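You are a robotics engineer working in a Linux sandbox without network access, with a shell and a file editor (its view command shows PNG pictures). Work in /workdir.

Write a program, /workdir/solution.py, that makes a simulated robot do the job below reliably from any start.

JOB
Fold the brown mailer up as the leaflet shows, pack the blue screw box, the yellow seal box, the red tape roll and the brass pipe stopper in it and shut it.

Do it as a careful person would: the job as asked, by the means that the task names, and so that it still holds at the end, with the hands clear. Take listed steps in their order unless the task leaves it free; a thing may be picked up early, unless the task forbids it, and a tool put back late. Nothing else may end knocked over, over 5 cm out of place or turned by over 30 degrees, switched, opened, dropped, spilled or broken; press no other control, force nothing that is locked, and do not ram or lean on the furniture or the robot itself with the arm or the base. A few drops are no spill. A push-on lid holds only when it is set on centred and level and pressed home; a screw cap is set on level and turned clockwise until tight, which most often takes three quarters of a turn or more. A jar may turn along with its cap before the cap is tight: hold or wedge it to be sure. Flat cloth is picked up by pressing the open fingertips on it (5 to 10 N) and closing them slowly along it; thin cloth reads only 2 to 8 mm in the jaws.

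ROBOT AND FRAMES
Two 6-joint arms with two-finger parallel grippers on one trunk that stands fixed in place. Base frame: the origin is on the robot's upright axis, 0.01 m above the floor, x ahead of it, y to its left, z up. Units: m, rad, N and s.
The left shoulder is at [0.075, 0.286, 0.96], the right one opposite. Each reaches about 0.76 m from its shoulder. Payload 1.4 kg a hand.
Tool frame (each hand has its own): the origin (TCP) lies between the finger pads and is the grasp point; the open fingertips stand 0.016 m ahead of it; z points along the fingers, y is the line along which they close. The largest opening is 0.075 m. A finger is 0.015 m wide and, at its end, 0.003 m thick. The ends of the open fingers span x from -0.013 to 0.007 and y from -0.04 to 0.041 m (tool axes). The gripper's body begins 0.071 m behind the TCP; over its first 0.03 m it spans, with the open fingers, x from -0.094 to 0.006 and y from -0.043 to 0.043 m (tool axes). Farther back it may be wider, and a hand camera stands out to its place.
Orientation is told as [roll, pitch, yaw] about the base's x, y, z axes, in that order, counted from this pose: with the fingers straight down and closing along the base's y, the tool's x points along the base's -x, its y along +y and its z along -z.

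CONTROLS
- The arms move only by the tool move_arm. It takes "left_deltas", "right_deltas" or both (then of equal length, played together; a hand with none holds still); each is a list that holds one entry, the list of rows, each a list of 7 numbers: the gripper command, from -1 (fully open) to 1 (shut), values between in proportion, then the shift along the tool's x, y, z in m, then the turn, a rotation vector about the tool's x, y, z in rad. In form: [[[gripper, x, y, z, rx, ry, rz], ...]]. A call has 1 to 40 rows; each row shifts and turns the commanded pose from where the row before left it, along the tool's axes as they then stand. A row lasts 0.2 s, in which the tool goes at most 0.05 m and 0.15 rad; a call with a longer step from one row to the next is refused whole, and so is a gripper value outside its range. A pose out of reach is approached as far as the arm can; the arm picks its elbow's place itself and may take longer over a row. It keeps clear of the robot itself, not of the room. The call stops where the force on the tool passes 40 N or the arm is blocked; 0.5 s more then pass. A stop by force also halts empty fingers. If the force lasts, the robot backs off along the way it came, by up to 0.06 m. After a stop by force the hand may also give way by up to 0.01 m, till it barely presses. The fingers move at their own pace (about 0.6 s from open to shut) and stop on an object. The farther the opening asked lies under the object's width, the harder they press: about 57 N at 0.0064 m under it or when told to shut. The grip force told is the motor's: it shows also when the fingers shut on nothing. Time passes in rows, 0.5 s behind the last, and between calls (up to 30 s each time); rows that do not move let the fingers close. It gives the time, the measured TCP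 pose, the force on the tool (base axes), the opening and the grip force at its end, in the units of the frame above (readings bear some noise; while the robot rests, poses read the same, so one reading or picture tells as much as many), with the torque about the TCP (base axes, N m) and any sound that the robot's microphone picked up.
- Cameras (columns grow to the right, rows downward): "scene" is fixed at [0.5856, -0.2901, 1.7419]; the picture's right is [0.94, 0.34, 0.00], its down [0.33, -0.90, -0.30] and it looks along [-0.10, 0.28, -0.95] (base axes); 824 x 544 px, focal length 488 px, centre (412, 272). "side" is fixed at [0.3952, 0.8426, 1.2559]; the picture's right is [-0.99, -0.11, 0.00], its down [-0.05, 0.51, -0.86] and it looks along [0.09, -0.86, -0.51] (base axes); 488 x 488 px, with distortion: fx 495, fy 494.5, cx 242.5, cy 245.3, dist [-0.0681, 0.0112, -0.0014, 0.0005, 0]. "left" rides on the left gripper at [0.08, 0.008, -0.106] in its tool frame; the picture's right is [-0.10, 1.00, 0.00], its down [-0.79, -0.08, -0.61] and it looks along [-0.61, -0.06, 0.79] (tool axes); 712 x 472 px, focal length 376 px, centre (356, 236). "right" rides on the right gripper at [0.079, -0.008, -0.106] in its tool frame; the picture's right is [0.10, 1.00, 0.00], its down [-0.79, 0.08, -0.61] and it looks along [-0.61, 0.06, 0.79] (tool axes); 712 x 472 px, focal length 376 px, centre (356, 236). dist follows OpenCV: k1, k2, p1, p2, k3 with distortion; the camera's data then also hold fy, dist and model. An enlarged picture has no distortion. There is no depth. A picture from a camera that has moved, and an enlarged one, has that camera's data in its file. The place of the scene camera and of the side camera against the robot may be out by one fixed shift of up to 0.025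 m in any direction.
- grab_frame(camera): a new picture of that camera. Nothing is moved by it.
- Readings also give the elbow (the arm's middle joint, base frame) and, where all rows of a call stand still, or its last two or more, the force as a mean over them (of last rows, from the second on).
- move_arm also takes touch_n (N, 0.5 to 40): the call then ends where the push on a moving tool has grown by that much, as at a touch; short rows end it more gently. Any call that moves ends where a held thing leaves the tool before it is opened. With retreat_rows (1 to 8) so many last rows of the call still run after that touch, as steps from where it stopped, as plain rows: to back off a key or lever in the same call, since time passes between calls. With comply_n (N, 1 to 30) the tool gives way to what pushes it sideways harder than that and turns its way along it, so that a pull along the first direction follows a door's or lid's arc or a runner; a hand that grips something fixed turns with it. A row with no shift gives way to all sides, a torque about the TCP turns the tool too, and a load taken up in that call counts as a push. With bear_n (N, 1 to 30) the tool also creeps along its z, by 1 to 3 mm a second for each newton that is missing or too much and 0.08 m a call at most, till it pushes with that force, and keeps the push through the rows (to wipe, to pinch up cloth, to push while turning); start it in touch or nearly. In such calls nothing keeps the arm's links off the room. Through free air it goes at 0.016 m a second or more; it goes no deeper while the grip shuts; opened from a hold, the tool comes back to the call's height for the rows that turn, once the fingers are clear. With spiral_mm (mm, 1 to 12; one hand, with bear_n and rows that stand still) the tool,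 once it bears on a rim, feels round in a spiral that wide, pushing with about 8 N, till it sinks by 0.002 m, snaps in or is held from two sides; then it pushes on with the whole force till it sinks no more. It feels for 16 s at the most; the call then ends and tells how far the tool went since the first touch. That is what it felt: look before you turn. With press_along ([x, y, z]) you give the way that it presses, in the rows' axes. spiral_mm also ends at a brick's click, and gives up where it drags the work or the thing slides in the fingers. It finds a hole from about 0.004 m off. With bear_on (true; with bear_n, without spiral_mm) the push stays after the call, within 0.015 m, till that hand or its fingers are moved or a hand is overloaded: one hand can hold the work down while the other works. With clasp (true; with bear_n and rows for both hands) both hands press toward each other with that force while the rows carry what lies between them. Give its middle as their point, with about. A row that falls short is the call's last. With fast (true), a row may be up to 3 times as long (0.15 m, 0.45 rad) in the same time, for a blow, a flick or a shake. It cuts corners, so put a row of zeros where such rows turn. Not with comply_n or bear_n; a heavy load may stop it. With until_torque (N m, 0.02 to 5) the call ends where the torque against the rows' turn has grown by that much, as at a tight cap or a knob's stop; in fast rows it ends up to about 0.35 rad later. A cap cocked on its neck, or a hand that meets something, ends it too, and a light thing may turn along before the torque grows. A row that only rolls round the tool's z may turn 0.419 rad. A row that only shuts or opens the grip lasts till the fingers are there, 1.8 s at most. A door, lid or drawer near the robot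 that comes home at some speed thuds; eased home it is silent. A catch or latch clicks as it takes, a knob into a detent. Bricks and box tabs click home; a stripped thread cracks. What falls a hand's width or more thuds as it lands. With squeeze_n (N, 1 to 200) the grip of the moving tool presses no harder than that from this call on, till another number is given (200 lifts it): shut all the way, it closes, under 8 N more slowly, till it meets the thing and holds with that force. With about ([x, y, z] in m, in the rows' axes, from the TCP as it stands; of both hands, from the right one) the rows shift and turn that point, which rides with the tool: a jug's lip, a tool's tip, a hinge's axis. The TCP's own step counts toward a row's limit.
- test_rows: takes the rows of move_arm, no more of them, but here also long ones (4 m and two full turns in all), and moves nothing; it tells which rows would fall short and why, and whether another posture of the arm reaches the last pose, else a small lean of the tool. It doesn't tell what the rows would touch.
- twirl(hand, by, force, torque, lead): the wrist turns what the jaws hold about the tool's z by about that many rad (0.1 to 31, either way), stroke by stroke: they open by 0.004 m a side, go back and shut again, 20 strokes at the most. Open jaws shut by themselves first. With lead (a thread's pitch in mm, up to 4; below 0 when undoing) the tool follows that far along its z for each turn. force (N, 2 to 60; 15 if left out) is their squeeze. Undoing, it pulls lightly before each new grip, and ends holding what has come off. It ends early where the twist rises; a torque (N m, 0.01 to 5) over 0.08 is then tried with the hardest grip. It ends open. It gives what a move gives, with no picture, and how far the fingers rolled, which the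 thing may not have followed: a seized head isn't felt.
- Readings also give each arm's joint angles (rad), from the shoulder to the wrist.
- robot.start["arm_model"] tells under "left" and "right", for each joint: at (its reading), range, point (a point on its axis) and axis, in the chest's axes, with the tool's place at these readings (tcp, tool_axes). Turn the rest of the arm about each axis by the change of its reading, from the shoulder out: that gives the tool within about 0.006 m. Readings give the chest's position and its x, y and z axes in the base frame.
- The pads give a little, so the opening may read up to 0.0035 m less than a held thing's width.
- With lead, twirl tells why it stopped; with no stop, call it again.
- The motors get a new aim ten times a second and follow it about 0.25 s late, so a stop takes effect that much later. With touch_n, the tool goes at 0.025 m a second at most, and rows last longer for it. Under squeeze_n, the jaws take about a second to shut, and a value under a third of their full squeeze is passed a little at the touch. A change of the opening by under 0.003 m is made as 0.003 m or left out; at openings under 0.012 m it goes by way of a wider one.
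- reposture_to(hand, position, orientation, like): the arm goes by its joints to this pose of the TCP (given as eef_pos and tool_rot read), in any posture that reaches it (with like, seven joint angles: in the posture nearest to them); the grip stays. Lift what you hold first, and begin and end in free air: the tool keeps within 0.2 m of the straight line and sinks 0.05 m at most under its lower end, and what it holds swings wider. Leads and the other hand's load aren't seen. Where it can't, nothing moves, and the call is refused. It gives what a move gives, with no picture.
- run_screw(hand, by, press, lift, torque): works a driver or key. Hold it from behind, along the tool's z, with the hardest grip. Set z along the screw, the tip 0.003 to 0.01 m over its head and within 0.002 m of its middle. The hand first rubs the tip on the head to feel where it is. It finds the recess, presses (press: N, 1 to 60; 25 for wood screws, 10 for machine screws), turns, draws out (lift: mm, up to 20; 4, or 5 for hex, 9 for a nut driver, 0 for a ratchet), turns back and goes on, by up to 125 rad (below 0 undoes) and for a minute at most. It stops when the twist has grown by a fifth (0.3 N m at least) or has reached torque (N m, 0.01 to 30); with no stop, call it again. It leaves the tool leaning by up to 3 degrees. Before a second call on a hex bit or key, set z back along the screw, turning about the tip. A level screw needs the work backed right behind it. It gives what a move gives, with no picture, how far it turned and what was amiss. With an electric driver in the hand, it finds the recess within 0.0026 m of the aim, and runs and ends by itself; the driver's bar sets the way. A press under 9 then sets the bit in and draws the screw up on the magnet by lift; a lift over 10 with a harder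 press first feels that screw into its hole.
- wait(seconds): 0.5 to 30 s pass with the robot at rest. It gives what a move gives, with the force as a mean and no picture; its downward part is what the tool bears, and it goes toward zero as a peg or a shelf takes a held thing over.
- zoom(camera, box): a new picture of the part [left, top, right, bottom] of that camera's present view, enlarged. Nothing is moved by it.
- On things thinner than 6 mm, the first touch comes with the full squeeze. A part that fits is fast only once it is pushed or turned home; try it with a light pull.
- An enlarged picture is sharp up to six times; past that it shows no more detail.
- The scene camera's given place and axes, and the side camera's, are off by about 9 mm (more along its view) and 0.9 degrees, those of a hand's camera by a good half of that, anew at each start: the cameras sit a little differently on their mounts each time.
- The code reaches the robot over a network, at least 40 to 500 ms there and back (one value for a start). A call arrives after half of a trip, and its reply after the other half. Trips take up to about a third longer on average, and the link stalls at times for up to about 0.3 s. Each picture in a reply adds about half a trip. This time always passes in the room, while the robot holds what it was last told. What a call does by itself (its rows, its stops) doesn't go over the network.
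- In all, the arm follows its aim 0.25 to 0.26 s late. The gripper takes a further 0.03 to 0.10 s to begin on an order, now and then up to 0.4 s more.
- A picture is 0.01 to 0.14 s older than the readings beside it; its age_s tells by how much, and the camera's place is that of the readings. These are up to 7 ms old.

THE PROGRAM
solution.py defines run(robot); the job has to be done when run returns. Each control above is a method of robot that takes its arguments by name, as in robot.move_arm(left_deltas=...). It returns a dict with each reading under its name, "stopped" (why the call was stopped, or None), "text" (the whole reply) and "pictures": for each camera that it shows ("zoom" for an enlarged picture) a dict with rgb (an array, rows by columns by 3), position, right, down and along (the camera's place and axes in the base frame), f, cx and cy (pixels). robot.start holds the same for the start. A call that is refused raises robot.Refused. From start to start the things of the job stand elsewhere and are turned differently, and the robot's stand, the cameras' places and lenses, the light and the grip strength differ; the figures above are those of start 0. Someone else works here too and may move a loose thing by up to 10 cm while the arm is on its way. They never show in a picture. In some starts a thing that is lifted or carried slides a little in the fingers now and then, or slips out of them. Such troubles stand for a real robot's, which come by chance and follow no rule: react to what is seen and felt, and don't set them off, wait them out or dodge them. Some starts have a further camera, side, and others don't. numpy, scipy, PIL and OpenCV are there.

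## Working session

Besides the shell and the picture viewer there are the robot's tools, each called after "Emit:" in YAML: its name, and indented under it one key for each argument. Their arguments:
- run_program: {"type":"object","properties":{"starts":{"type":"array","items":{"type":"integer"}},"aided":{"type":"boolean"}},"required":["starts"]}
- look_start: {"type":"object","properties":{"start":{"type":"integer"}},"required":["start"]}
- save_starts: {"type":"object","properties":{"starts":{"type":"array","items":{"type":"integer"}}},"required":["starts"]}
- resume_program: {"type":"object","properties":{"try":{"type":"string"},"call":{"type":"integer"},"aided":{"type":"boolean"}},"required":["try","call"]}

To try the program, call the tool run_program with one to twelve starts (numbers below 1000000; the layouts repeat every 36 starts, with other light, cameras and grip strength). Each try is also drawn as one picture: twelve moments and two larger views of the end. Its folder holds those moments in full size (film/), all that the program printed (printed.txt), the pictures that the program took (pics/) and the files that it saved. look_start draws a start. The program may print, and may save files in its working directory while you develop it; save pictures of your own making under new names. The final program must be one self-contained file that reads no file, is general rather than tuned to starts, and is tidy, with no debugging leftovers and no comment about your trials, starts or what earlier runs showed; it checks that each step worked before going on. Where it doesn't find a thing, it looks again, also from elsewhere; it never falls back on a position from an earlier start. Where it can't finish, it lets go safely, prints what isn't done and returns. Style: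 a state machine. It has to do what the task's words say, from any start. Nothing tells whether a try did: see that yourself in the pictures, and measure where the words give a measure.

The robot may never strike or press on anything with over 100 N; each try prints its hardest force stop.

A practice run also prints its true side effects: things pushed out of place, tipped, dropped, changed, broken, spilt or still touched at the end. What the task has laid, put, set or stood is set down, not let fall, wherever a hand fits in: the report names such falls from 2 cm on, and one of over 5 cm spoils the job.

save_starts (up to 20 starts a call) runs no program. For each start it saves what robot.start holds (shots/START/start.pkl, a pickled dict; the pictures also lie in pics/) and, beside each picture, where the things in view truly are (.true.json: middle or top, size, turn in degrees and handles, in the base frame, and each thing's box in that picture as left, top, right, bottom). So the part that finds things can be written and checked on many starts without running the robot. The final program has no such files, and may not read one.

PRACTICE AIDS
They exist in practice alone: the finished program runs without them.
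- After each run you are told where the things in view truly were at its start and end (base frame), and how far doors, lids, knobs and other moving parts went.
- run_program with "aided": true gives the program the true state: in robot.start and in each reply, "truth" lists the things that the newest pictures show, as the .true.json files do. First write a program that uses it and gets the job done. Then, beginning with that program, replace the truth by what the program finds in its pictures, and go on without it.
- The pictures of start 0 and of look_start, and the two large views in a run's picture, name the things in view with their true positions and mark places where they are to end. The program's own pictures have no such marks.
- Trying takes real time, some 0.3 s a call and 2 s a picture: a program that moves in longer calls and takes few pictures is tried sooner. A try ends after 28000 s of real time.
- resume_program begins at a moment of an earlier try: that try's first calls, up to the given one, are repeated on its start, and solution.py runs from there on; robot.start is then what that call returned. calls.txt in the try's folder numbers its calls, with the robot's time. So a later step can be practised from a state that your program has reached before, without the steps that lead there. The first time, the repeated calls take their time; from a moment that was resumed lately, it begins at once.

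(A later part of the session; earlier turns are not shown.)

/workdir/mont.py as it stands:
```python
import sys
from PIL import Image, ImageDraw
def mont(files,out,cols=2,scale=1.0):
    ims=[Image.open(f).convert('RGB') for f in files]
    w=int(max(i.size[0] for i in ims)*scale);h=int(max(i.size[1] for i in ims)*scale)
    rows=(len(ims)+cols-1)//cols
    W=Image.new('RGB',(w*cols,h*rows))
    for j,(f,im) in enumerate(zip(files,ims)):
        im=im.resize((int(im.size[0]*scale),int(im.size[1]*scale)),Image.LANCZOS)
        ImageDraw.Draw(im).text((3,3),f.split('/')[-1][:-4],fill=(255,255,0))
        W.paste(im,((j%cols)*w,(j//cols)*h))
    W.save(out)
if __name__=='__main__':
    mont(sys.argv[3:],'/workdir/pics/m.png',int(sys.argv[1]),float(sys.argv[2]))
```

Emit:
run_program:
  starts: [0]
  aided: true

```text
start 0: the program ran to its end; ended at 67 s after 59 calls; force stops 0; side effects: none; picture: runs/004_start0/film.png
truly, at the start (base frame, m): brown mailer middle [0.387, 0.088, 0.742], turned -18.0 degrees; blue screw box middle [0.653, -0.206, 0.752], turned -65.0 degrees; brown mailer inside top [0.388, 0.092, 0.743], turned -18.0 degrees; yellow seal box middle [0.685, -0.127, 0.752], turned -65.0 degrees; red tape roll middle [0.57, -0.169, 0.752], turned -69.0 degrees; brass pipe stopper middle [0.589, -0.241, 0.754], turned -69.0 degrees; brown mailer left front ear middle [0.251, 0.039, 0.742], turned to -0.0 degrees (shut 90.0, open 0.0); brown mailer left outer wall middle [0.267, 0.126, 0.742], turned to -0.0 degrees (shut 90.0, open 0.0); brown mailer left wall top middle [0.232, 0.137, 0.742], turned to 0.0 degrees (shut 90.0, open 0.0); brown mailer left inner wall middle [0.199, 0.148, 0.742], turned to 0.0 degrees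 (shut 90.0, open 0.0); brown mailer front wall middle [0.36, 0.004, 0.742], turned to 0.0 degrees (shut 90.0, open 0.0); brown mailer left back ear middle [0.304, 0.206, 0.742], turned to 0.0 degrees (shut 90.0, open 0.0); brown mailer back wall middle [0.414, 0.173, 0.742], turned to -0.0 degrees (shut 90.0, open 0.0); brown mailer right front ear middle [0.47, -0.03, 0.742], turned to -0.0 degrees (shut 90.0, open 0.0); brown mailer left lid wing middle [0.339, 0.288, 0.742], turned to 0.0 degrees (shut 90.0, open 0.0); brown mailer right outer wall middle [0.507, 0.05, 0.742], turned to -0.0 degrees (shut 90.0, open 0.0)
truly, at the end (base frame, m): brown mailer middle [0.387, 0.088, 0.742], turned -18.0 degrees; blue screw box middle [0.653, -0.206, 0.752], turned -65.0 degrees; brown mailer inside top [0.388, 0.092, 0.743], turned -18.0 degrees; yellow seal box middle [0.685, -0.127, 0.752], turned -65.0 degrees; red tape roll middle [0.57, -0.169, 0.752], turned -69.0 degrees; brass pipe stopper middle [0.589, -0.241, 0.754], turned -69.0 degrees; brown mailer left lid wing middle [0.339, 0.288, 0.742], turned to 0.0 degrees (shut 90.0, open 0.0); brown mailer lid middle [0.44, 0.256, 0.742], turned to -0.0 degrees (shut 90.0, open 0.0); brown mailer tuck flap middle [0.466, 0.336, 0.742], turned to -0.0 degrees (shut 90.0, open 0.0); brown mailer left back ear middle [0.304, 0.206, 0.742], turned to 0.0 degrees (shut 90.0, open 0.0); brown mailer back wall middle [0.414, 0.173, 0.742], turned to -0.0 degrees (shut 90.0, open 0.0); brown mailer right lid wing middle [0.541, 0.224, 0.742], turned to 0.0 degrees (shut 90.0, open 0.0); brown mailer left outer wall middle [0.267, 0.126, 0.742], turned to -0.0 degrees (shut 90.0, open 0.0); brown mailer right back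 ear middle [0.523, 0.137, 0.742], turned to 0.0 degrees (shut 90.0, open 0.0); brown mailer left wall top middle [0.232, 0.137, 0.742], turned to 0.0 degrees (shut 90.0, open 0.0); brown mailer left inner wall middle [0.199, 0.148, 0.742], turned to 0.0 degrees (shut 90.0, open 0.0)
truly, parts that move: brown mailer left front ear turns from 90 (shut) to 0 (open) degrees: -0 at the start, -0 to -0 on the way, -0 at the end; brown mailer left outer wall turns from 90 (shut) to 0 (open) degrees: -0 at the start, -0 to -0 on the way, -0 at the end; brown mailer left wall top turns from 90 (shut) to 0 (open) degrees: 0 at the start, 0 to 0 on the way, 0 at the end; brown mailer left inner wall turns from 90 (shut) to 0 (open) degrees: 0 at the start, 0 to 0 on the way, 0 at the end; brown mailer front wall turns from 90 (shut) to 0 (open) degrees: 0 at the start, 0 to 0 on the way, 0 at the end; brown mailer left back ear turns from 90 (shut) to 0 (open) degrees: 0 at the start, 0 to 0 on the way, 0 at the end; brown mailer back wall turns from 90 (shut) to 0 (open) degrees: -0 at the start, -0 to -0 on the way, -0 at the end; brown mailer right front ear turns from 90 (shut) to 0 (open) degrees: -0 at the start, -0 to -0 on the way, -0 at the end
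1 -1.3] [ 0.11 -0.17  0.11] [0.1, 0.3, 0.0] 0.0 [0.0, 0.426, 0.0, 1.763, 0.949, 1.573, 0.003]
0.62 46.8 None [ 0.6 -0.4 -1.5] [ 0.11 -0.17  0.11] [0.4, 0.2, 0.9] 0.0 [0.002, 0.424, 0.0, 1.758, 0.956, 1.573, 0.003]
0.66 47.9 None [ 1.  -0.3 -1.2] [ 0.11 -0.17  0.11] [0.3, -0.1, 0.0] 0.0 [0.002, 0.422, 0.0, 1.751, 0.963, 1.573, 0.003]
0.84 48.9 None [ 1.5 -0.1 -1. ] [ 0.11 -0.17  0.11] [0.0, -0.2, -0.8] 0.0 [0.002, 0.421, 0.0, 1.745, 0.972, 1.573, 0.003]
0.67 50.0 None [ 0.8  0.6 -0.6] [ 0.11 -0.17  0.17] [0.1, -0.4, -0.2] 0.0 [-0.002, 0.415, 0.0, 1.744, 0.979, 1.573, 0.002]
0.65 51.0 None [-0.2  0.9  0.1] [ 0.11 -0.17  0.17] [0.8, -0.4, -0.8] 0.0 [-0.002, 0.415, 0.0, 1.749, 0.976, 1.573, 0.002]
0.64 52.0 None [0.2 0.4 0.8] [ 0.11 -0.29  0.06] [-0.8, 0.8, -0.3] 0.0 [0.0, 0.415, 0.0, 1.752, 0.969, 1.573, 0.002]
0.62 53.1 None [0.1 0.4 1.5] [ 0.12 -0.29  0.17] [0.6, -1.1, -0.6] 0.0 [0.0, 0.417, 0.0, 1.754, 0.965, 1.573, 0.002]
0.84 54.1 None [0.  0.6 1.2] [ 0.12 -0.29  0.17] [0.4, 0.3, 0.6] 0.0 [-0.002, 0.421, 0.0, 1.761, 0.956, 1.573, 0.002]
0.62 55.2 None [-0.4  0.8  1.3] [ 0.11 -0.17  0.17] [0.5, -0.1, 0.6] 0.0 [-0.002, 0.422, 0.0, 1.766, 0.949, 1.573, 0.002]
0.57 56.2 None [-1.3  0.5  0.9] [ 0.11 -0.17  0.17] [-0.1, -0.2, 0.5] 0.0 [-0.002, 0.424, 0.0, 1.777, 0.939, 1.573, 0.002]
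0.55 57.2 None [-1.2  0.3  0.6] [ 0.11 -0.29  0.06] [-0.3, 0.1, -0.6] 0.0 [0.0, 0.426, 0.0, 1.78, 0.93, 1.573, 0.002]
0.68 58.3 None [-1.2  0.1  0.7] [ 0.11 -0.17  0.06] [0.0, -0.6, 0.1] 0.0 [0.002, 0.431, 0.0, 1.784, 0.925, 1.573, 0.003]
0.83 59.3 None [-0.7 -0.7  0.2] [ 0.11 -0.17  0.17] [0.2, 0.1, 0.7] 0.0 [-0.003, 0.431, 0.0, 1.784, 0.923, 1.573, 0.0]
0.65 60.4 None [-0.6 -0.3  0.6] [ 0.12 -0.23  0.29] [0.2, -0.3, 0.6] 0.0 [-0.009, 0.431, 0.0, 1.782, 0.925, 1.573, -0.005]
0.64 61.4 None [-0.1 -0.2  0.3] [ 0.12 -0.34  0.29] [-1.0, 0.1, 0.8] 0.0 [-0.016, 0.433, 0.0, 1.78, 0.923, 1.573, -0.01]
0.62 62.5 None [ 0.  -0.5  0.5] [ 0.17 -0.34  0.29] [0.7, -0.9, -0.1] 0.0 [-0.021, 0.433, 0.0, 1.78, 0.923, 1.573, -0.016]
0.59 63.5 None [0.6 0.9 0.6] [ 0.23 -0.29  0.12] [-0.4, -0.9, 0.2] 0.0 [-0.017, 0.435, 0.0, 1.778, 0.925, 1.573, -0.016]
0.79 64.5 None [0.5 1.4 0.3] [ 0.11 -0.29  0.11] [0.9, 0.0, 0.5] 0.0 [-0.014, 0.435, 0.0, 1.778, 0.923, 1.573, -0.012]
0.58 65.6 None [0.6 1.  0.3] [ 0.11 -0.29  0.11] [-0.4, 0.6, 1.1] 0.0 [-0.007, 0.435, 0.0, 1.778, 0.923, 1.573, -0.005]
0.58 66.6 None [0.3 0.6 0. ] [ 0.11 -0.17  0.11] [-0.2, -1.2, 0.0] 0.0 [0.0, 0.436, 0.0, 1.778, 0.923, 1.573, 0.0]
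```

```bash
cd /workdir && head -42 runs/004_start0/printed.txt | grep -v -e ^right_ -e ^chest| cut -c1-200; python3 mont.py 3 1 runs/004_start0/pics/*_zoom.png
```

```text
/workdir/runs/004_start0 True
1.44 2.4 None [-0.1  2.1  1.4] [-0.12 -0.06 -0.12] [-0.8, 0.7, 0.2] 0.075 [0.223, 0.534, 0.0, 1.723, 1.011, 2.082, 0.23]
t: 2.4
left_eef_pos: [0.3799, 0.3021, 0.8614]
left_tool_rot: [0.525, 0.011, -0.023]
left_ft_force: [-0.8, 0.7, 0.2]
left_wrist_torque: [-0.03, -0.01, 0.0]
left_width: 0.075
left_grasp_force: 0.0
left_joint angles: [0.223, 0.534, 0.0, 1.723, 1.011, 2.082, 0.23]
left_elbow: [0.211, 0.2659, 1.187]
left joints allow a turn about the tool's z of: [2.443, -1.92]
1.96 5.9 None [-0.8  0.1  0. ] [-0.01 -0.1   0.21] [0.1, -0.1, -0.1] 0.075 [0.365, 0.494, 0.0, 1.897, 0.956, 2.059, -1.175]
0.86 7.5 None [-0.6 -0.1  0. ] [-0.    0.09  0.04] [-1.1, -0.2, -0.3] 0.0 [0.365, 0.496, 0.0, 1.895, 0.956, 2.059, -1.176]
1.97 11.2 None [ 0.  -0.4 -0.7] [-0.01 -0.01 -0.18] [-1.6, 0.5, 0.2] 0.0 [0.23, 0.541, 0.0, 1.723, 1.007, 2.082, 0.236]
2.0 14.6 None [-0.1 -0.2 -0.2] [0.11 0.09 0.07] [-0.5, -0.4, -0.1] 0.0 [0.143, 0.325, 0.0, 1.943, 0.96, 2.093, 1.712]
0.82 16.3 None [-0.3  0.  -0.1] [0.11 0.09 0.07] [0.2, -0.2, -1.1] 0.0744 [0.141, 0.325, 0.0, 1.941, 0.962, 2.093, 1.712]
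2.0 19.7 None [ 0.6  0.4 -0.1] [ 0.11 -0.17  0.17] [0.5, 0.0, 0.3] 0.0 [0.0, 0.435, 0.0, 1.778, 0.923, 1.573, 0.003]
0.58 20.8 None [ 0.5  0.4 -0.1] [ 0.11 -0.17  0.17] [-0.9, -0.9, 0.0] 0.0 [0.0, 0.436, 0.0, 1.778, 0.923, 1.573, 0.003]
0.58 21.8 None [ 0.5  0.4 -0.1] [ 0.11 -0.17  0.17] [-0.5, -0.1, -0.3] 0.0 [0.0, 0.436, 0.0, 1.778, 0.923, 1.573, 0.003]
0.71 22.9 None [ 0.5  0.4 -0.1] [ 0.11 -0.17  0.17] [-0.5, -0.1, 0.5] 0.0 [0.0, 0.436, 0.0, 1.778, 0.923, 1.573, 0.003]
0.6 23.9 None [ 0.5  0.4 -0.1] [ 0.11 -0.17  0.17] [0.1, -0.7, 0.7] 0.0 [0.0, 0.436, 0.0, 1.778, 0.923, 1.573, 0.003]
0.6 24.9 None [ 0.5  0.4 -0.1] [ 0.11 -0.17  0.17] [-0.1, -0.3, 0.5] 0.0 [0.0, 0.436, 0.0, 1.778, 0.923, 1.573, 0.003]
0.62 26.0 None [-0.1  0.6  0.1] [ 0.12 -0.29  0.17] [-1.2, -0.6, -0.2] 0.0 [0.0, 0.44, 0.0, 1.772, 0.925, 1.573, 0.003]
0.64 27.0 None [-0.1  0.3  0. ] [ 0.12 -0.4   0.23] [-0.2, 0.3, 0.1] 0.0 [0.0, 0.445, 0.0, 1.763, 0.927, 1.573, 0.002]
0.76 28.1 None [-0.5  0.2  0.3] [ 0.11 -0.4   0.11] [0.2, 0.0, 0.9] 0.0 [0.0, 0.45, 0.0, 1.754, 0.93, 1.573, 0.003]
0.63 29.1 None [-0.5 -0.1 -0.3] [ 0.11 -0.4   0.11] [-1.7, 0.3, 0.3] 0.0 [0.002, 0.457, 0.0, 1.747, 0.93, 1.573, 0.003]
0.63 30.1 None [-0.1  0.  -0.2] [ 0.11 -0.4   0.11] [-1.5, 0.4, 0.1] 0.0 [0.0, 0.466, 0.0, 1.733, 0.935, 1.573, 0.003]
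0.64 31.2 None [-0.5  0.3 -0.2] [ 0.11 -0.4   0.11] [-0.6, 0.4, -0.5] 0.0 [0.0, 0.473, 0.0, 1.723, 0.939, 1.573, 0.003]
0.64 32.2 None [0.4 0.6 0.2] [ 0.12 -0.4   0.23] [-1.0, 0.8, 0.6] 0.0 [0.0, 0.482, 0.0, 1.709, 0.944, 1.573, 0.002]
0.76 33.3 None [-0.1  0.1  0.6] [ 0.11 -0.4   0.11] [-0.7, 0.5, 0.7] 0.0 [0.0, 0.487, 0.0, 1.698, 0.949, 1.573, 0.003]
0.61 34.3 None [-0.5  0.5 -1. ] [ 0.11 -0.11  0.17] [0.3, 0.8, 0.1] 0.0 [0.0, 0.485, 0.0, 1.709, 0.946, 1.573, 0.002]
```

View /workdir/pics/m.png

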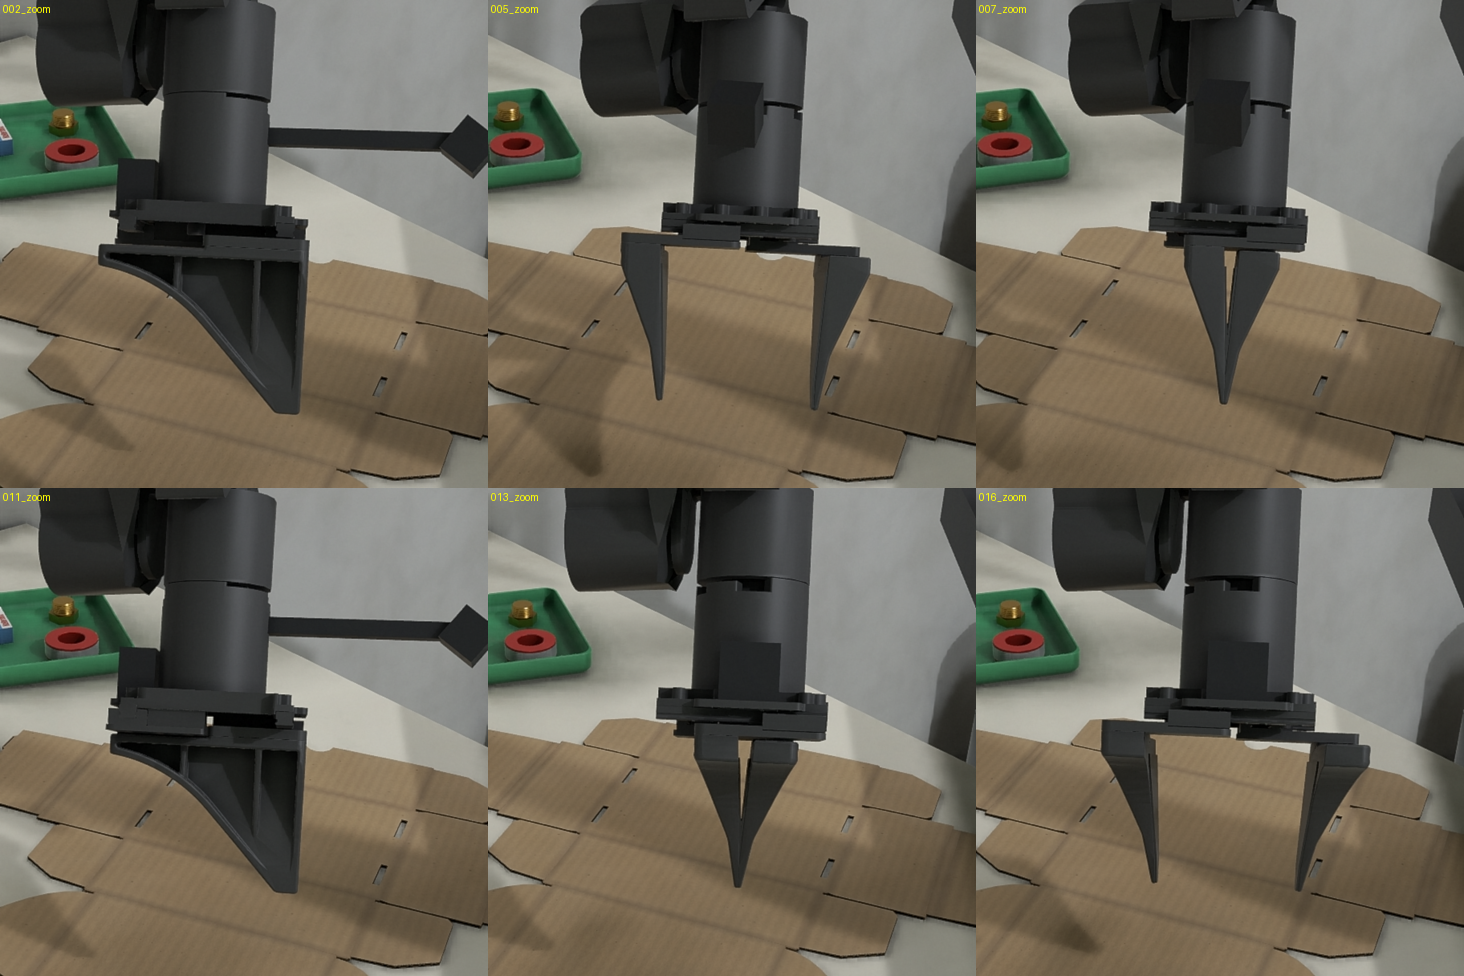

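```bash
cd /workdir
cat > lib.py <<'E'
import numpy as np, time, pickle, json
from scipy.spatial.transform import Rotation as Ro
R0=np.diag([-1.,1,-1])
D=np.pi/180
def rot(axis,a):
    axis=np.asarray(axis,float); return Ro.from_rotvec(axis/np.linalg.norm(axis)*a).as_matrix()
def rx(a): return rot([1,0,0],a)
def ry(a): return rot([0,1,0],a)
def rz(a): return rot([0,0,1],a)
def unit(v):
    v=np.asarray(v,float); return v/np.linalg.norm(v)
def tf(R=None,p=(0,0,0)):
    T=np.eye(4)
    if R is not None: T[:3,:3]=R
    T[:3,3]=p; return T
def inv(T):
    return tf(T[:3,:3].T,-T[:3,:3].T@T[:3,3])
def app(T,p): return np.asarray(p,float)@T[:3,:3].T+T[:3,3]
def rv(R): return Ro.from_matrix(R).as_rotvec()
def rm(v): return Ro.from_rotvec(v).as_matrix()
def read_pose(r,h): return tf(Ro.from_euler('xyz',r[h+'_tool_rot']).as_matrix()@R0,np.array(r[h+'_eef_pos'])*1000)
def cam_pose(c):
    R=np.c_[c['right'],c['down'],c['along']]; u,_,v=np.linalg.svd(R)
    return tf(u@v,np.array(c['position'])*1000)
def project(c,P,T=None):
    Q=app(inv(cam_pose(c) if T is None else T),P)
    x=Q[...,0]/Q[...,2]; y=Q[...,1]/Q[...,2]
    if c.get('dist') is not None:
        k1,k2,p1,p2,k3=c['dist']; r2=x*x+y*y; s=1+k1*r2+k2*r2**2+k3*r2**3
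        x,y=x*s+2*p1*x*y+p2*(r2+2*x*x),y*s+p1*(r2+2*y*y)+2*p2*x*y
    return np.stack([c['cx']+c['f']*x,c['cy']+c.get('fy',c['f'])*y],-1),Q[...,2]
class Kin:
    def __init__(s,m,chest=(0,0,960)):
        k=[0,1,3,4,5,6]
        s.at=np.array(m['at'])[k]; s.rng=np.array(m['range'])[k]
        s.pt=np.array(m['point'])[k]*1000+chest; s.ax=np.array([unit(a) for a in np.array(m['axis'])[k]])
        u,_,v=np.linalg.svd(np.array(m['tool_axes']).T)
        s.T0=tf(u@v,np.array(m['tcp'])*1000+chest)
    def links(s,q):
        T=np.eye(4); out=[]
        for a,p,d in zip(s.ax,s.pt,np.asarray(q)-s.at):
            R=rot(a,d); T=T@tf(R,p-R@p); out.append(T)
        return out
    def fk(s,q): return s.links(q)[-1]@s.T0
def joints(r,h): return np.array(r[h+'_joint angles'])[[0,1,3,4,5,6]]
E
python3 - <<'E'
import sys; sys.path.insert(0,'/workdir')
from lib import *
np.set_printoptions(precision=2,suppress=True)
for s in (0,5):
  d=pickle.load(open(f'/workdir/shots/{s}/start.pkl','rb'))
  for h in ('left','right'):
    k=Kin(d['arm_model'][h])
    q=np.array([0,0,np.pi/2,0,np.pi/2,0])
    L=k.links(q)
    print(h); 
    for i in range(6): print(app(L[i],k.pt[i]),L[i][:3,:3]@k.ax[i])
    print(k.fk(q))
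    print(inv(read_pose(d,h))@cam_pose(d['pictures'][h]))
for s in range(12):
  d=pickle.load(open(f'/workdir/shots/{s}/start.pkl','rb'))
  print(s,[(c,p['f'],p['rgb'].shape,'dist' in p) for c,p in d['pictures'].items()],(inv(read_pose(d,'left'))@cam_pose(d['pictures']['left']))[:3,2:].T.ravel(),d['pictures']['side']['position'])
E
```

```text
left
[ 60.  300.  919.1] [ 0.  0. -1.]
[ 80.02 299.93 960.  ] [ 0.  1. -0.]
[  80.04  299.92 1223.99] [0. 1. 0.]
[ 324.99  299.98 1283.95] [ 0.  1. -0.]
[ 398.97  300.   1323.43] [ 0. -0.  1.]
[ 434.29  299.97 1283.96] [-1.  0.  0.]
[[  -0.      0.      1.    565.27]
 [   0.      1.     -0.    299.96]
 [  -1.      0.     -0.   1239.99]
 [   0.      0.      0.      1.  ]]
[[  -0.1    -0.79   -0.61   80.3 ]
 [   1.     -0.08   -0.06    6.24]
 [  -0.     -0.61    0.79 -105.66]
 [   0.      0.      0.      1.  ]]
right
[  60.  -300.   919.1] [0. 0. 1.]
[  79.97 -299.95  960.  ] [-0.  1.  0.]
[  79.99 -299.92 1224.01] [-0.  1.  0.]
[ 325.07 -300.   1284.  ] [-0.  1.  0.]
[ 399.03 -300.03 1323.4 ] [-0. -0. -1.]
[ 434.37 -300.02 1283.9 ] [ 1. -0.  0.]
[[   0.      0.      1.    565.35]
 [   0.      1.     -0.   -299.97]
 [  -1.      0.      0.   1239.94]
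 [   0.      0.      0.      1.  ]]
[[   0.1    -0.79   -0.61   78.9 ]
 [   1.      0.08    0.06   -7.31]
 [  -0.     -0.61    0.79 -106.08]
 [   0.      0.      0.      1.  ]]
left
[ 60.  300.  919.1] [ 0.  0. -1.]
[ 80.01 299.97 960.  ] [-0.  1. -0.]
[  80.04  299.99 1223.98] [-0.  1. -0.]
[ 325.    299.97 1284.01] [-0.  1. -0.]
[ 398.96  300.04 1323.51] [-0. -0.  1.]
[ 434.3   299.98 1284.  ] [-1.  0. -0.]
[[   0.      0.      1.    565.24]
 [  -0.      1.     -0.    299.97]
 [  -1.     -0.      0.   1240.02]
 [   0.      0.      0.      1.  ]]
[[  -0.1    -0.79   -0.61   80.1 ]
 [   1.     -0.08   -0.06    6.47]
 [  -0.     -0.61    0.79 -105.73]
 [   0.      0.      0.      1.  ]]
right
[  60.  -300.   919.1] [0. 0. 1.]
[  80.03 -299.96  960.  ] [0. 1. 0.]
[  79.99 -300.02 1224.02] [0. 1. 0.]
[ 325.02 -300.01 1283.96] [0. 1. 0.]
[ 398.98 -300.01 1323.47] [-0.  0. -1.]
[ 434.33 -299.97 1283.95] [ 1. -0. -0.]
[[  -0.      0.      1.    565.33]
 [  -0.      1.     -0.   -300.  ]
 [  -1.     -0.     -0.   1239.94]
 [   0.      0.      0.      1.  ]]
[[   0.1    -0.79   -0.61   78.97]
 [   1.      0.08    0.06   -7.63]
 [  -0.     -0.61    0.79 -106.56]
 [   0.      0.      0.      1.  ]]
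0 [('scene', 488.2, (544, 824, 3), False), ('right', 376.3, (472, 712, 3), False), ('left', 376.3, (472, 712, 3), False), ('side', 495.0, (488, 488, 3), True)] [  -0.61   -0.06    0.79   80.3     6.24 -105.66] [0.4  0.84 1.26]
1 [('scene', 622.6, (544, 824, 3), False), ('right', 376.3, (472, 712, 3), False), ('left', 376.3, (472, 712, 3), False), ('side', 427.6, (488, 488, 3), True)] [  -0.61   -0.06    0.79   79.59    6.34 -105.92] [ 0.18 -0.13  1.82]
2 [('scene', 601.6, (544, 824, 3), False), ('right', 376.3, (472, 712, 3), False), ('left', 376.3, (472, 712, 3), False), ('side', 507.6, (488, 488, 3), True)] [  -0.61   -0.06    0.79   80.11    6.49 -105.75] [0.41 0.86 1.21]
3 [('scene', 466.8, (544, 824, 3), False), ('right', 376.3, (472, 712, 3), False), ('left', 376.3, (472, 712, 3), False), ('side', 579.3, (488, 488, 3), True)] [  -0.61   -0.06    0.79   80.02    6.52 -105.46] [ 0.31 -0.27  2.07]
4 [('scene', 747.3, (544, 824, 3), False), ('right', 376.3, (472, 712, 3), False), ('left', 376.3, (472, 712, 3), False), ('side', 497.0, (488, 488, 3), True)] [  -0.61   -0.06    0.79   79.58    6.37 -105.76] [0.23 0.99 1.3 ]
5 [('scene', 747.3, (544, 824, 3), False), ('right', 376.3, (472, 712, 3), False), ('left', 376.3, (472, 712, 3), False), ('side', 553.3, (488, 488, 3), True)] [  -0.61   -0.06    0.79   80.1     6.47 -105.73] [0.15 0.91 1.22]
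6 [('scene', 747.3, (544, 824, 3), False), ('right', 376.3, (472, 712, 3), False), ('left', 376.3, (472, 712, 3), False), ('side', 582.4, (488, 488, 3), True)] [  -0.61   -0.06    0.79   80.16    6.57 -105.93] [0.15 0.87 1.05]
7 [('scene', 516.6, (544, 824, 3), False), ('right', 376.3, (472, 712, 3), False), ('left', 376.3, (472, 712, 3), False), ('side', 586.0, (488, 488, 3), True)] [  -0.61   -0.06    0.79   79.8     6.31 -105.79] [ 0.33 -0.28  2.05]
8 [('scene', 543.7, (544, 824, 3), False), ('right', 376.3, (472, 712, 3), False), ('left', 376.3, (472, 712, 3), False), ('side', 520.4, (488, 488, 3), True)] [  -0.61   -0.06    0.79   80.22    6.14 -105.71] [ 0.26 -0.15  1.86]
9 [('scene', 747.3, (544, 824, 3), False), ('right', 376.3, (472, 712, 3), False), ('left', 376.3, (472, 712, 3), False), ('side', 516.4, (488, 488, 3), True)] [  -0.61   -0.06    0.79   79.32    6.75 -104.32] [0.27 0.86 1.18]
10 [('scene', 747.3, (544, 824, 3), False), ('right', 376.3, (472, 712, 3), False), ('left', 376.3, (472, 712, 3), False), ('side', 530.8, (488, 488, 3), True)] [  -0.61   -0.06    0.79   80.03    6.63 -105.57] [0.16 0.89 1.2 ]
11 [('scene', 747.3, (544, 824, 3), False), ('right', 376.3, (472, 712, 3), False), ('left', 376.3, (472, 712, 3), False), ('side', 494.8, (488, 488, 3), True)] [  -0.61   -0.06    0.79   80.04    6.13 -105.69] [0.09 0.88 1.21]
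```

```bash
cd /workdir && cat >> lib.py <<'E'
QLO=np.array([-2.58,-1.535,0.035,-1.535,0.035,-2.059]);QHI=np.array([3.01,2.059,3.054,1.535,3.106,2.059])
def ik(h,T):
    sg=1 if h=='left' else -1
    x,z=T[:3,0],T[:3,2]
    W=T[:3,3]-44*x-166.3*z-[60,300*sg,960]
    a=np.arctan2(W[1],W[0]); er=np.array([np.cos(a),np.sin(a),0]); n=np.array([-er[1],er[0],0])
    s=np.clip(z@n,-1,1); d=unit(z-s*n); up=np.cross(d,n)
    roll=np.arctan2(np.cross(-up,x)@z,-up@x)
    phi=np.arctan2(-d[2],d@er)
    J=W-74*d; r,zz=J@er-20,J[2]; L=np.hypot(r,zz); f=np.hypot(245,60)
    c=(L*L-264**2-f*f)/(2*264*f); e=np.arccos(np.clip(c,-1,1))
    q2=np.arctan2(r,zz)-np.arctan2(f*np.sin(e),264+f*np.cos(e)); q3=e+np.arctan2(60,245)
    q=np.array([-sg*a,q2,q3,phi-q2-q3+np.pi/2,np.pi/2+sg*np.arcsin(s),-sg*roll])
    return q,min(np.min(q-QLO),np.min(QHI-q),(516-L)/100)
def interp(A,B,u):
    return tf(A[:3,:3]@rm(rv(A[:3,:3].T@B[:3,:3])*u),A[:3,3]*(1-u)+B[:3,3]*u)
class Bot:
    def __init__(s,robot):
        s.r=robot; s.last=robot.start; s.log=open('log.txt','w'); s.n=0
        s.cmd={h:read_pose(s.last,h) for h in ('left','right')}
        s.g={h:1-2*s.last[h+'_width']/0.075 for h in ('left','right')}
        s.cams=dict(robot.start.get('pictures',{})); s.rec=[]
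    def p(s,*a): print(*a,file=s.log,flush=True)
    def move(s,step=30,rs=0.13,**kw):
        paths={h:kw.pop(h) for h in ('left','right') if h in kw}
        for h in paths:
            if not isinstance(paths[h],list): paths[h]=[paths[h]]
        N=max(len(v) for v in paths.values()); rows={h:[] for h in paths}
        for i in range(N):
            tg={}
            for h,v in paths.items():
                w=v[min(i,len(v)-1)]
                tg[h]=w if isinstance(w,tuple) else (w,s.g[h])
            n=max(1,*[int(np.ceil(max(np.linalg.norm(T[:3,3]-s.cmd[h][:3,3])/step,np.linalg.norm(rv(s.cmd[h][:3,:3].T@T[:3,:3]))/rs))) for h,(T,g) in tg.items()])
            for h,(T,g) in tg.items():
                A=s.cmd[h]; prev=A
                for k in range(1,n+1):
                    C=interp(A,T,k/n); d=inv(prev)@C; prev=C
                    rows[h].append([float(np.clip(g,-1,1)),*(d[:3,3]/1000).tolist(),*rv(d[:3,:3]).tolist()])
                s.cmd[h]=T; s.g[h]=g
        n=len(next(iter(rows.values())))
        for i in range(0,n,40):
            r=s.r.move_arm(**{h+'_deltas':[v[i:i+40]] for h,v in rows.items()},**kw); s.n+=1; s.last=r
            for h in paths:
                M=read_pose(r,h)
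                s.p(s.n,h[0],r['t'],'at',np.round(M[:3,3],1),'err',np.round(M[:3,3]-s.cmd[h][:3,3],1),np.round(rv(M[:3,:3]@s.cmd[h][:3,:3].T)/D,1),'F',r[h+'_ft_force'],'w',r[h+'_width'],r[h+'_grasp_force'],r['stopped'] or '',*[f'{k}:{v}' for k,v in r.items() if not k.startswith(('left','right','chest','truth','pictures','text','stopped')) and k!='t'])
            if r['stopped']:
                for h in paths: s.cmd[h]=read_pose(r,h)
                break
        return r
    def grab(s,cam,box=None):
        r=s.r.grab_frame(camera=cam) if box is None else s.r.zoom(camera=cam,box=[int(b) for b in box]); s.n+=1
        c=r['pictures'][cam if box is None else 'zoom']
        if box is None: s.cams[cam]=c
        s.truth={t['name'].replace('brown mailer ',''):t for t in r.get('truth',[])}
        s.rec.append(dict(n=s.n,cam=cam,zoom=box is not None,c={k:v for k,v in c.items() if k!='rgb'},last={k:v for k,v in s.last.items() if k not in('pictures','truth')},truth=s.truth))
        pickle.dump(s.rec,open('rec.pkl','wb'))
        return c
    def zoom(s,cam,P,half):
        if cam not in s.cams: s.grab(cam)
        c=s.cams[cam]; uv,z=project(c,P); H,W=c['rgb'].shape[:2]; k=min(half*c['f']/z,H/2); a=W/H
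        uv=np.clip(uv,[k*a,k],[W-k*a,H-k])
        return s.grab(cam,[uv[0]-k*a,uv[1]-k,uv[0]+k*a,uv[1]+k])
    def angles(s):
        return {''.join(w[0] for w in k.split()):round(t['now']) for k,t in sorted(s.truth.items()) if 'now' in t}
def truth_frame(things):
    T={t['name'].replace('brown mailer ',''):t for t in things}
    loc={'front wall':(0,-56.5),'back wall':(0,56.5),'left outer wall':(-93.2,0),'right outer wall':(93.2,0)}
    loc2={'front wall':(0,-88.7),'back wall':(0,89.2),'left outer wall':(-126,0),'right outer wall':(126,0),'left front ear':(-115,-87.6),'right front ear':(115,-87.6),'left back ear':(-115,87.6),'right back ear':(115,87.6),'left wall top':(-162,0),'right wall top':(162,0)}
    A=[(0,0)];B=[T['brown mailer']['centre']]
    for k in loc:
        if k in T: A.append(loc[k]);B.append(T[k]['pivot'])
    if all(abs(t.get('now',0))<1 for t in things):
        for k in loc2:
            if k in T: A.append(loc2[k]);B.append(T[k]['centre'])
    A=np.array(A);B=np.array(B)*1000; a=A-A.mean(0); b=B[:,:2]-B[:,:2].mean(0)
    y=np.arctan2((a[:,0]*b[:,1]-a[:,1]*b[:,0]).sum(),(a*b).sum())
    return tf(rz(y),B.mean(0)-rz(y)@[*A.mean(0),0])
E
cat > solution.py <<'E'
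import sys; sys.path.insert(0,'/workdir')
from lib import *
def run(robot):
    b=Bot(robot); B=truth_frame(robot.start['truth']); np.save('B.npy',B)
    for h in ('left','right'): b.p(ik(h,b.cmd[h]),joints(robot.start,h))
    PL=tf(rz(1.2)@R0,[150,580,1000]);PR=tf(rz(-1.2)@R0,[150,-580,1000])
    b.move(left=PL,right=PR)
    b.grab('scene'); b.zoom('scene',app(B,[0,60,0]),280)
    for x,y in [(-150,-50),(0,-50),(150,-50),(-150,70),(150,70),(0,80),(-70,220),(70,220)]:
        b.zoom('scene',app(B,[x,y,0]),100)
    for h,PP in (('left',PL),('right',PR)):
        sh=np.array([60,300 if h=='left' else -300]); a=np.arctan2(*(B[:2,3]-sh)[::-1])
        for (x,y,z,yaw,ty,tx) in [(0,0,100,0,0,0),(0,0,50,0,0,0),(0,0,50,60,0,0),(0,0,50,0,0,0),(0,0,50,-60,0,0),(0,0,50,0,0,0),(0,0,60,0,-30,0),(0,0,50,0,0,0),(0,0,60,0,20,0),(0,0,50,0,0,0),(0,0,70,0,0,35),(0,0,50,0,0,0),(0,0,70,0,0,-35),(0,0,50,0,0,0),(100,0,50,0,0,0),(-100,0,50,0,0,0)]:
            T=tf(rz(a)@ry(ty*D)@rx(tx*D)@rz(yaw*D)@R0,app(B,[x,y,z]))
            b.move(**{h:T}); b.grab(h)
        b.move(**{h:(T,1)}); b.move(**{h:(T,1)}); b.grab(h); b.grab(h,[270,110,448,228])
        b.move(**{h:[tf(None,[0,0,150])@T,PP]})
E
```

```text
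(no output)
```

Emit:
run_program:
  starts: [2]
  aided: true

```text
start 2: the program ran to its end; ended at 84 s after 85 calls; force stops 0; side effects: none; picture: runs/005_start2/film.png
truly, at the start (base frame, m): brown mailer middle [0.42, 0.111, 0.757], turned -30.0 degrees; blue screw box middle [0.725, -0.186, 0.768], turned 20.0 degrees; brown mailer inside top [0.422, 0.115, 0.759], turned -30.0 degrees; yellow seal box middle [0.65, -0.148, 0.768], turned 20.0 degrees; red tape roll middle [0.681, -0.266, 0.768], turned 16.0 degrees; brass pipe stopper middle [0.755, -0.254, 0.77], turned 16.0 degrees; brown mailer left front ear middle [0.277, 0.092, 0.757], turned to -0.0 degrees (shut 90.0, open 0.0); brown mailer front wall middle [0.376, 0.034, 0.757], turned to 0.0 degrees (shut 90.0, open 0.0); brown mailer left outer wall middle [0.311, 0.174, 0.757], turned to -0.0 degrees (shut 90.0, open 0.0); brown mailer left wall top middle [0.28, 0.191, 0.757], turned to 0.0 degrees (shut 90.0, open 0.0); brown mailer left inner wall middle [0.249, 0.209, 0.757], turned to 0.0 degrees (shut 90.0, open 0.0); brown mailer left back ear middle [0.364, 0.244, 0.757], turned to 0.0 degrees (shut 90.0, open 0.0); brown mailer right front ear middle [0.477, -0.022, 0.757], turned to -0.0 degrees (shut 90.0, open 0.0); brown mailer back wall middle [0.465, 0.189, 0.757], turned to -0.0 degrees (shut 90.0, open 0.0); brown mailer right outer wall middle [0.53, 0.049, 0.757], turned to -0.0 degrees (shut 90.0, open 0.0); brown mailer right wall top middle [0.561, 0.031, 0.757], turned to 0.0 degrees (shut 90.0, open 0.0)
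truly, at the end (base frame, m): brown mailer middle [0.42, 0.111, 0.757], turned -30.0 degrees; blue screw box middle [0.725, -0.186, 0.768], turned 20.0 degrees; brown mailer inside top [0.422, 0.115, 0.759], turned -30.0 degrees; yellow seal box middle [0.65, -0.148, 0.768], turned 20.0 degrees; red tape roll middle [0.681, -0.266, 0.768], turned 16.0 degrees; brass pipe stopper middle [0.755, -0.254, 0.77], turned 16.0 degrees; brown mailer left front ear middle [0.277, 0.092, 0.757], turned to -0.0 degrees (shut 90.0, open 0.0); brown mailer front wall middle [0.376, 0.034, 0.757], turned to 0.0 degrees (shut 90.0, open 0.0); brown mailer right front ear middle [0.477, -0.022, 0.757], turned to -0.0 degrees (shut 90.0, open 0.0); brown mailer left outer wall middle [0.311, 0.174, 0.757], turned to -0.0 degrees (shut 90.0, open 0.0); brown mailer left wall top middle [0.28, 0.191, 0.757], turned to 0.0 degrees (shut 90.0, open 0.0)
truly, parts that move: brown mailer left front ear turns from 90 (shut) to 0 (open) degrees: -0 at the start, -0 to -0 on the way, -0 at the end; brown mailer front wall turns from 90 (shut) to 0 (open) degrees: 0 at the start, 0 to 0 on the way, 0 at the end; brown mailer left outer wall turns from 90 (shut) to 0 (open) degrees: -0 at the start, -0 to -0 on the way, -0 at the end; brown mailer left wall top turns from 90 (shut) to 0 (open) degrees: 0 at the start, 0 to 0 on the way, 0 at the end; brown mailer left inner wall turns from 90 (shut) to 0 (open) degrees: 0 at the start, 0 to 0 on the way, 0 at the end; brown mailer left back ear turns from 90 (shut) to 0 (open) degrees: 0 at the start, 0 to 0 on the way, 0 at the end; brown mailer right front ear turns from 90 (shut) to 0 (open) degrees: -0 at the start, -0 to -0 on the way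, -0 at the end; brown mailer back wall turns from 90 (shut) to 0 (open) degrees: -0 at the start, -0 to -0 on the way, -0 at the end
```

```bash
cd /workdir; head -3 runs/005_start2/log.txt; ls runs/005_start2/pics/*.png | xargs -n1 basename | tr '\n' ' '; cat > rect.py <<'E'
from lib import *
import cv2,glob
d='runs/005_start2/'; rec=pickle.load(open(d+'rec.pkl','rb')); B=np.load(d+'B.npy')
S=3.0; xs=np.arange(-250,250,1/S); ys=np.arange(310,-140,-1/S)
X,Y=np.meshgrid(xs,ys); P=app(B,np.stack([X,Y,X*0+1.5],-1))
acc=np.zeros(X.shape+(3,));wt=np.zeros(X.shape)
for r in rec:
    if r['cam']=='scene' and r['zoom']:
        im=cv2.imread(d+f"pics/{r['n']:03d}_zoom.png"); uv,_=project(r['c'],P); uv=(uv-0.5).astype(np.float32)
        w=np.clip(np.minimum(np.minimum(uv[...,0],823-uv[...,0]),np.minimum(uv[...,1],543-uv[...,1])),0,30)*r['c']['f']**4
        acc+=cv2.remap(im,uv[...,0],uv[...,1],cv2.INTER_CUBIC)*w[...,None]; wt+=w
im=(acc/np.maximum(wt,1)[...,None]).astype(np.uint8); cv2.imwrite('pics/rect_raw.png',im)
E
python3 rect.py
```

```text
(array([0.76067686, 0.27914835, 1.55082324, 1.31153984, 1.57362359,
       0.75667874]), np.float64(0.22346015663941987)) [0.761 0.279 1.552 1.311 1.573 0.757]
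(array([0.28456679, 0.23685816, 1.60481469, 1.29660501, 1.56655226,
000_left.png 000_right.png 000_scene.png 000_side.png 002_scene.png 003_zoom.png 004_zoom.png 005_zoom.png 006_zoom.png 007_zoom.png 008_zoom.png 009_zoom.png 010_zoom.png 011_zoom.png 014_left.png 016_left.png 018_left.png 021_left.png 023_left.png 026_left.png 028_left.png 030_left.png 032_left.png 035_left.png 037_left.png 039_left.png 042_left.png 044_left.png 046_left.png 049_left.png 052_left.png 053_zoom.png 058_right.png 060_right.png 062_right.png 065_right.png 067_right.png 069_right.png 072_right.png 074_right.png 076_right.png 079_right.png 081_right.png 083_right.png 086_right.png 088_right.png 090_right.png 093_right.png 096_right.png 097_zoom.png 
```

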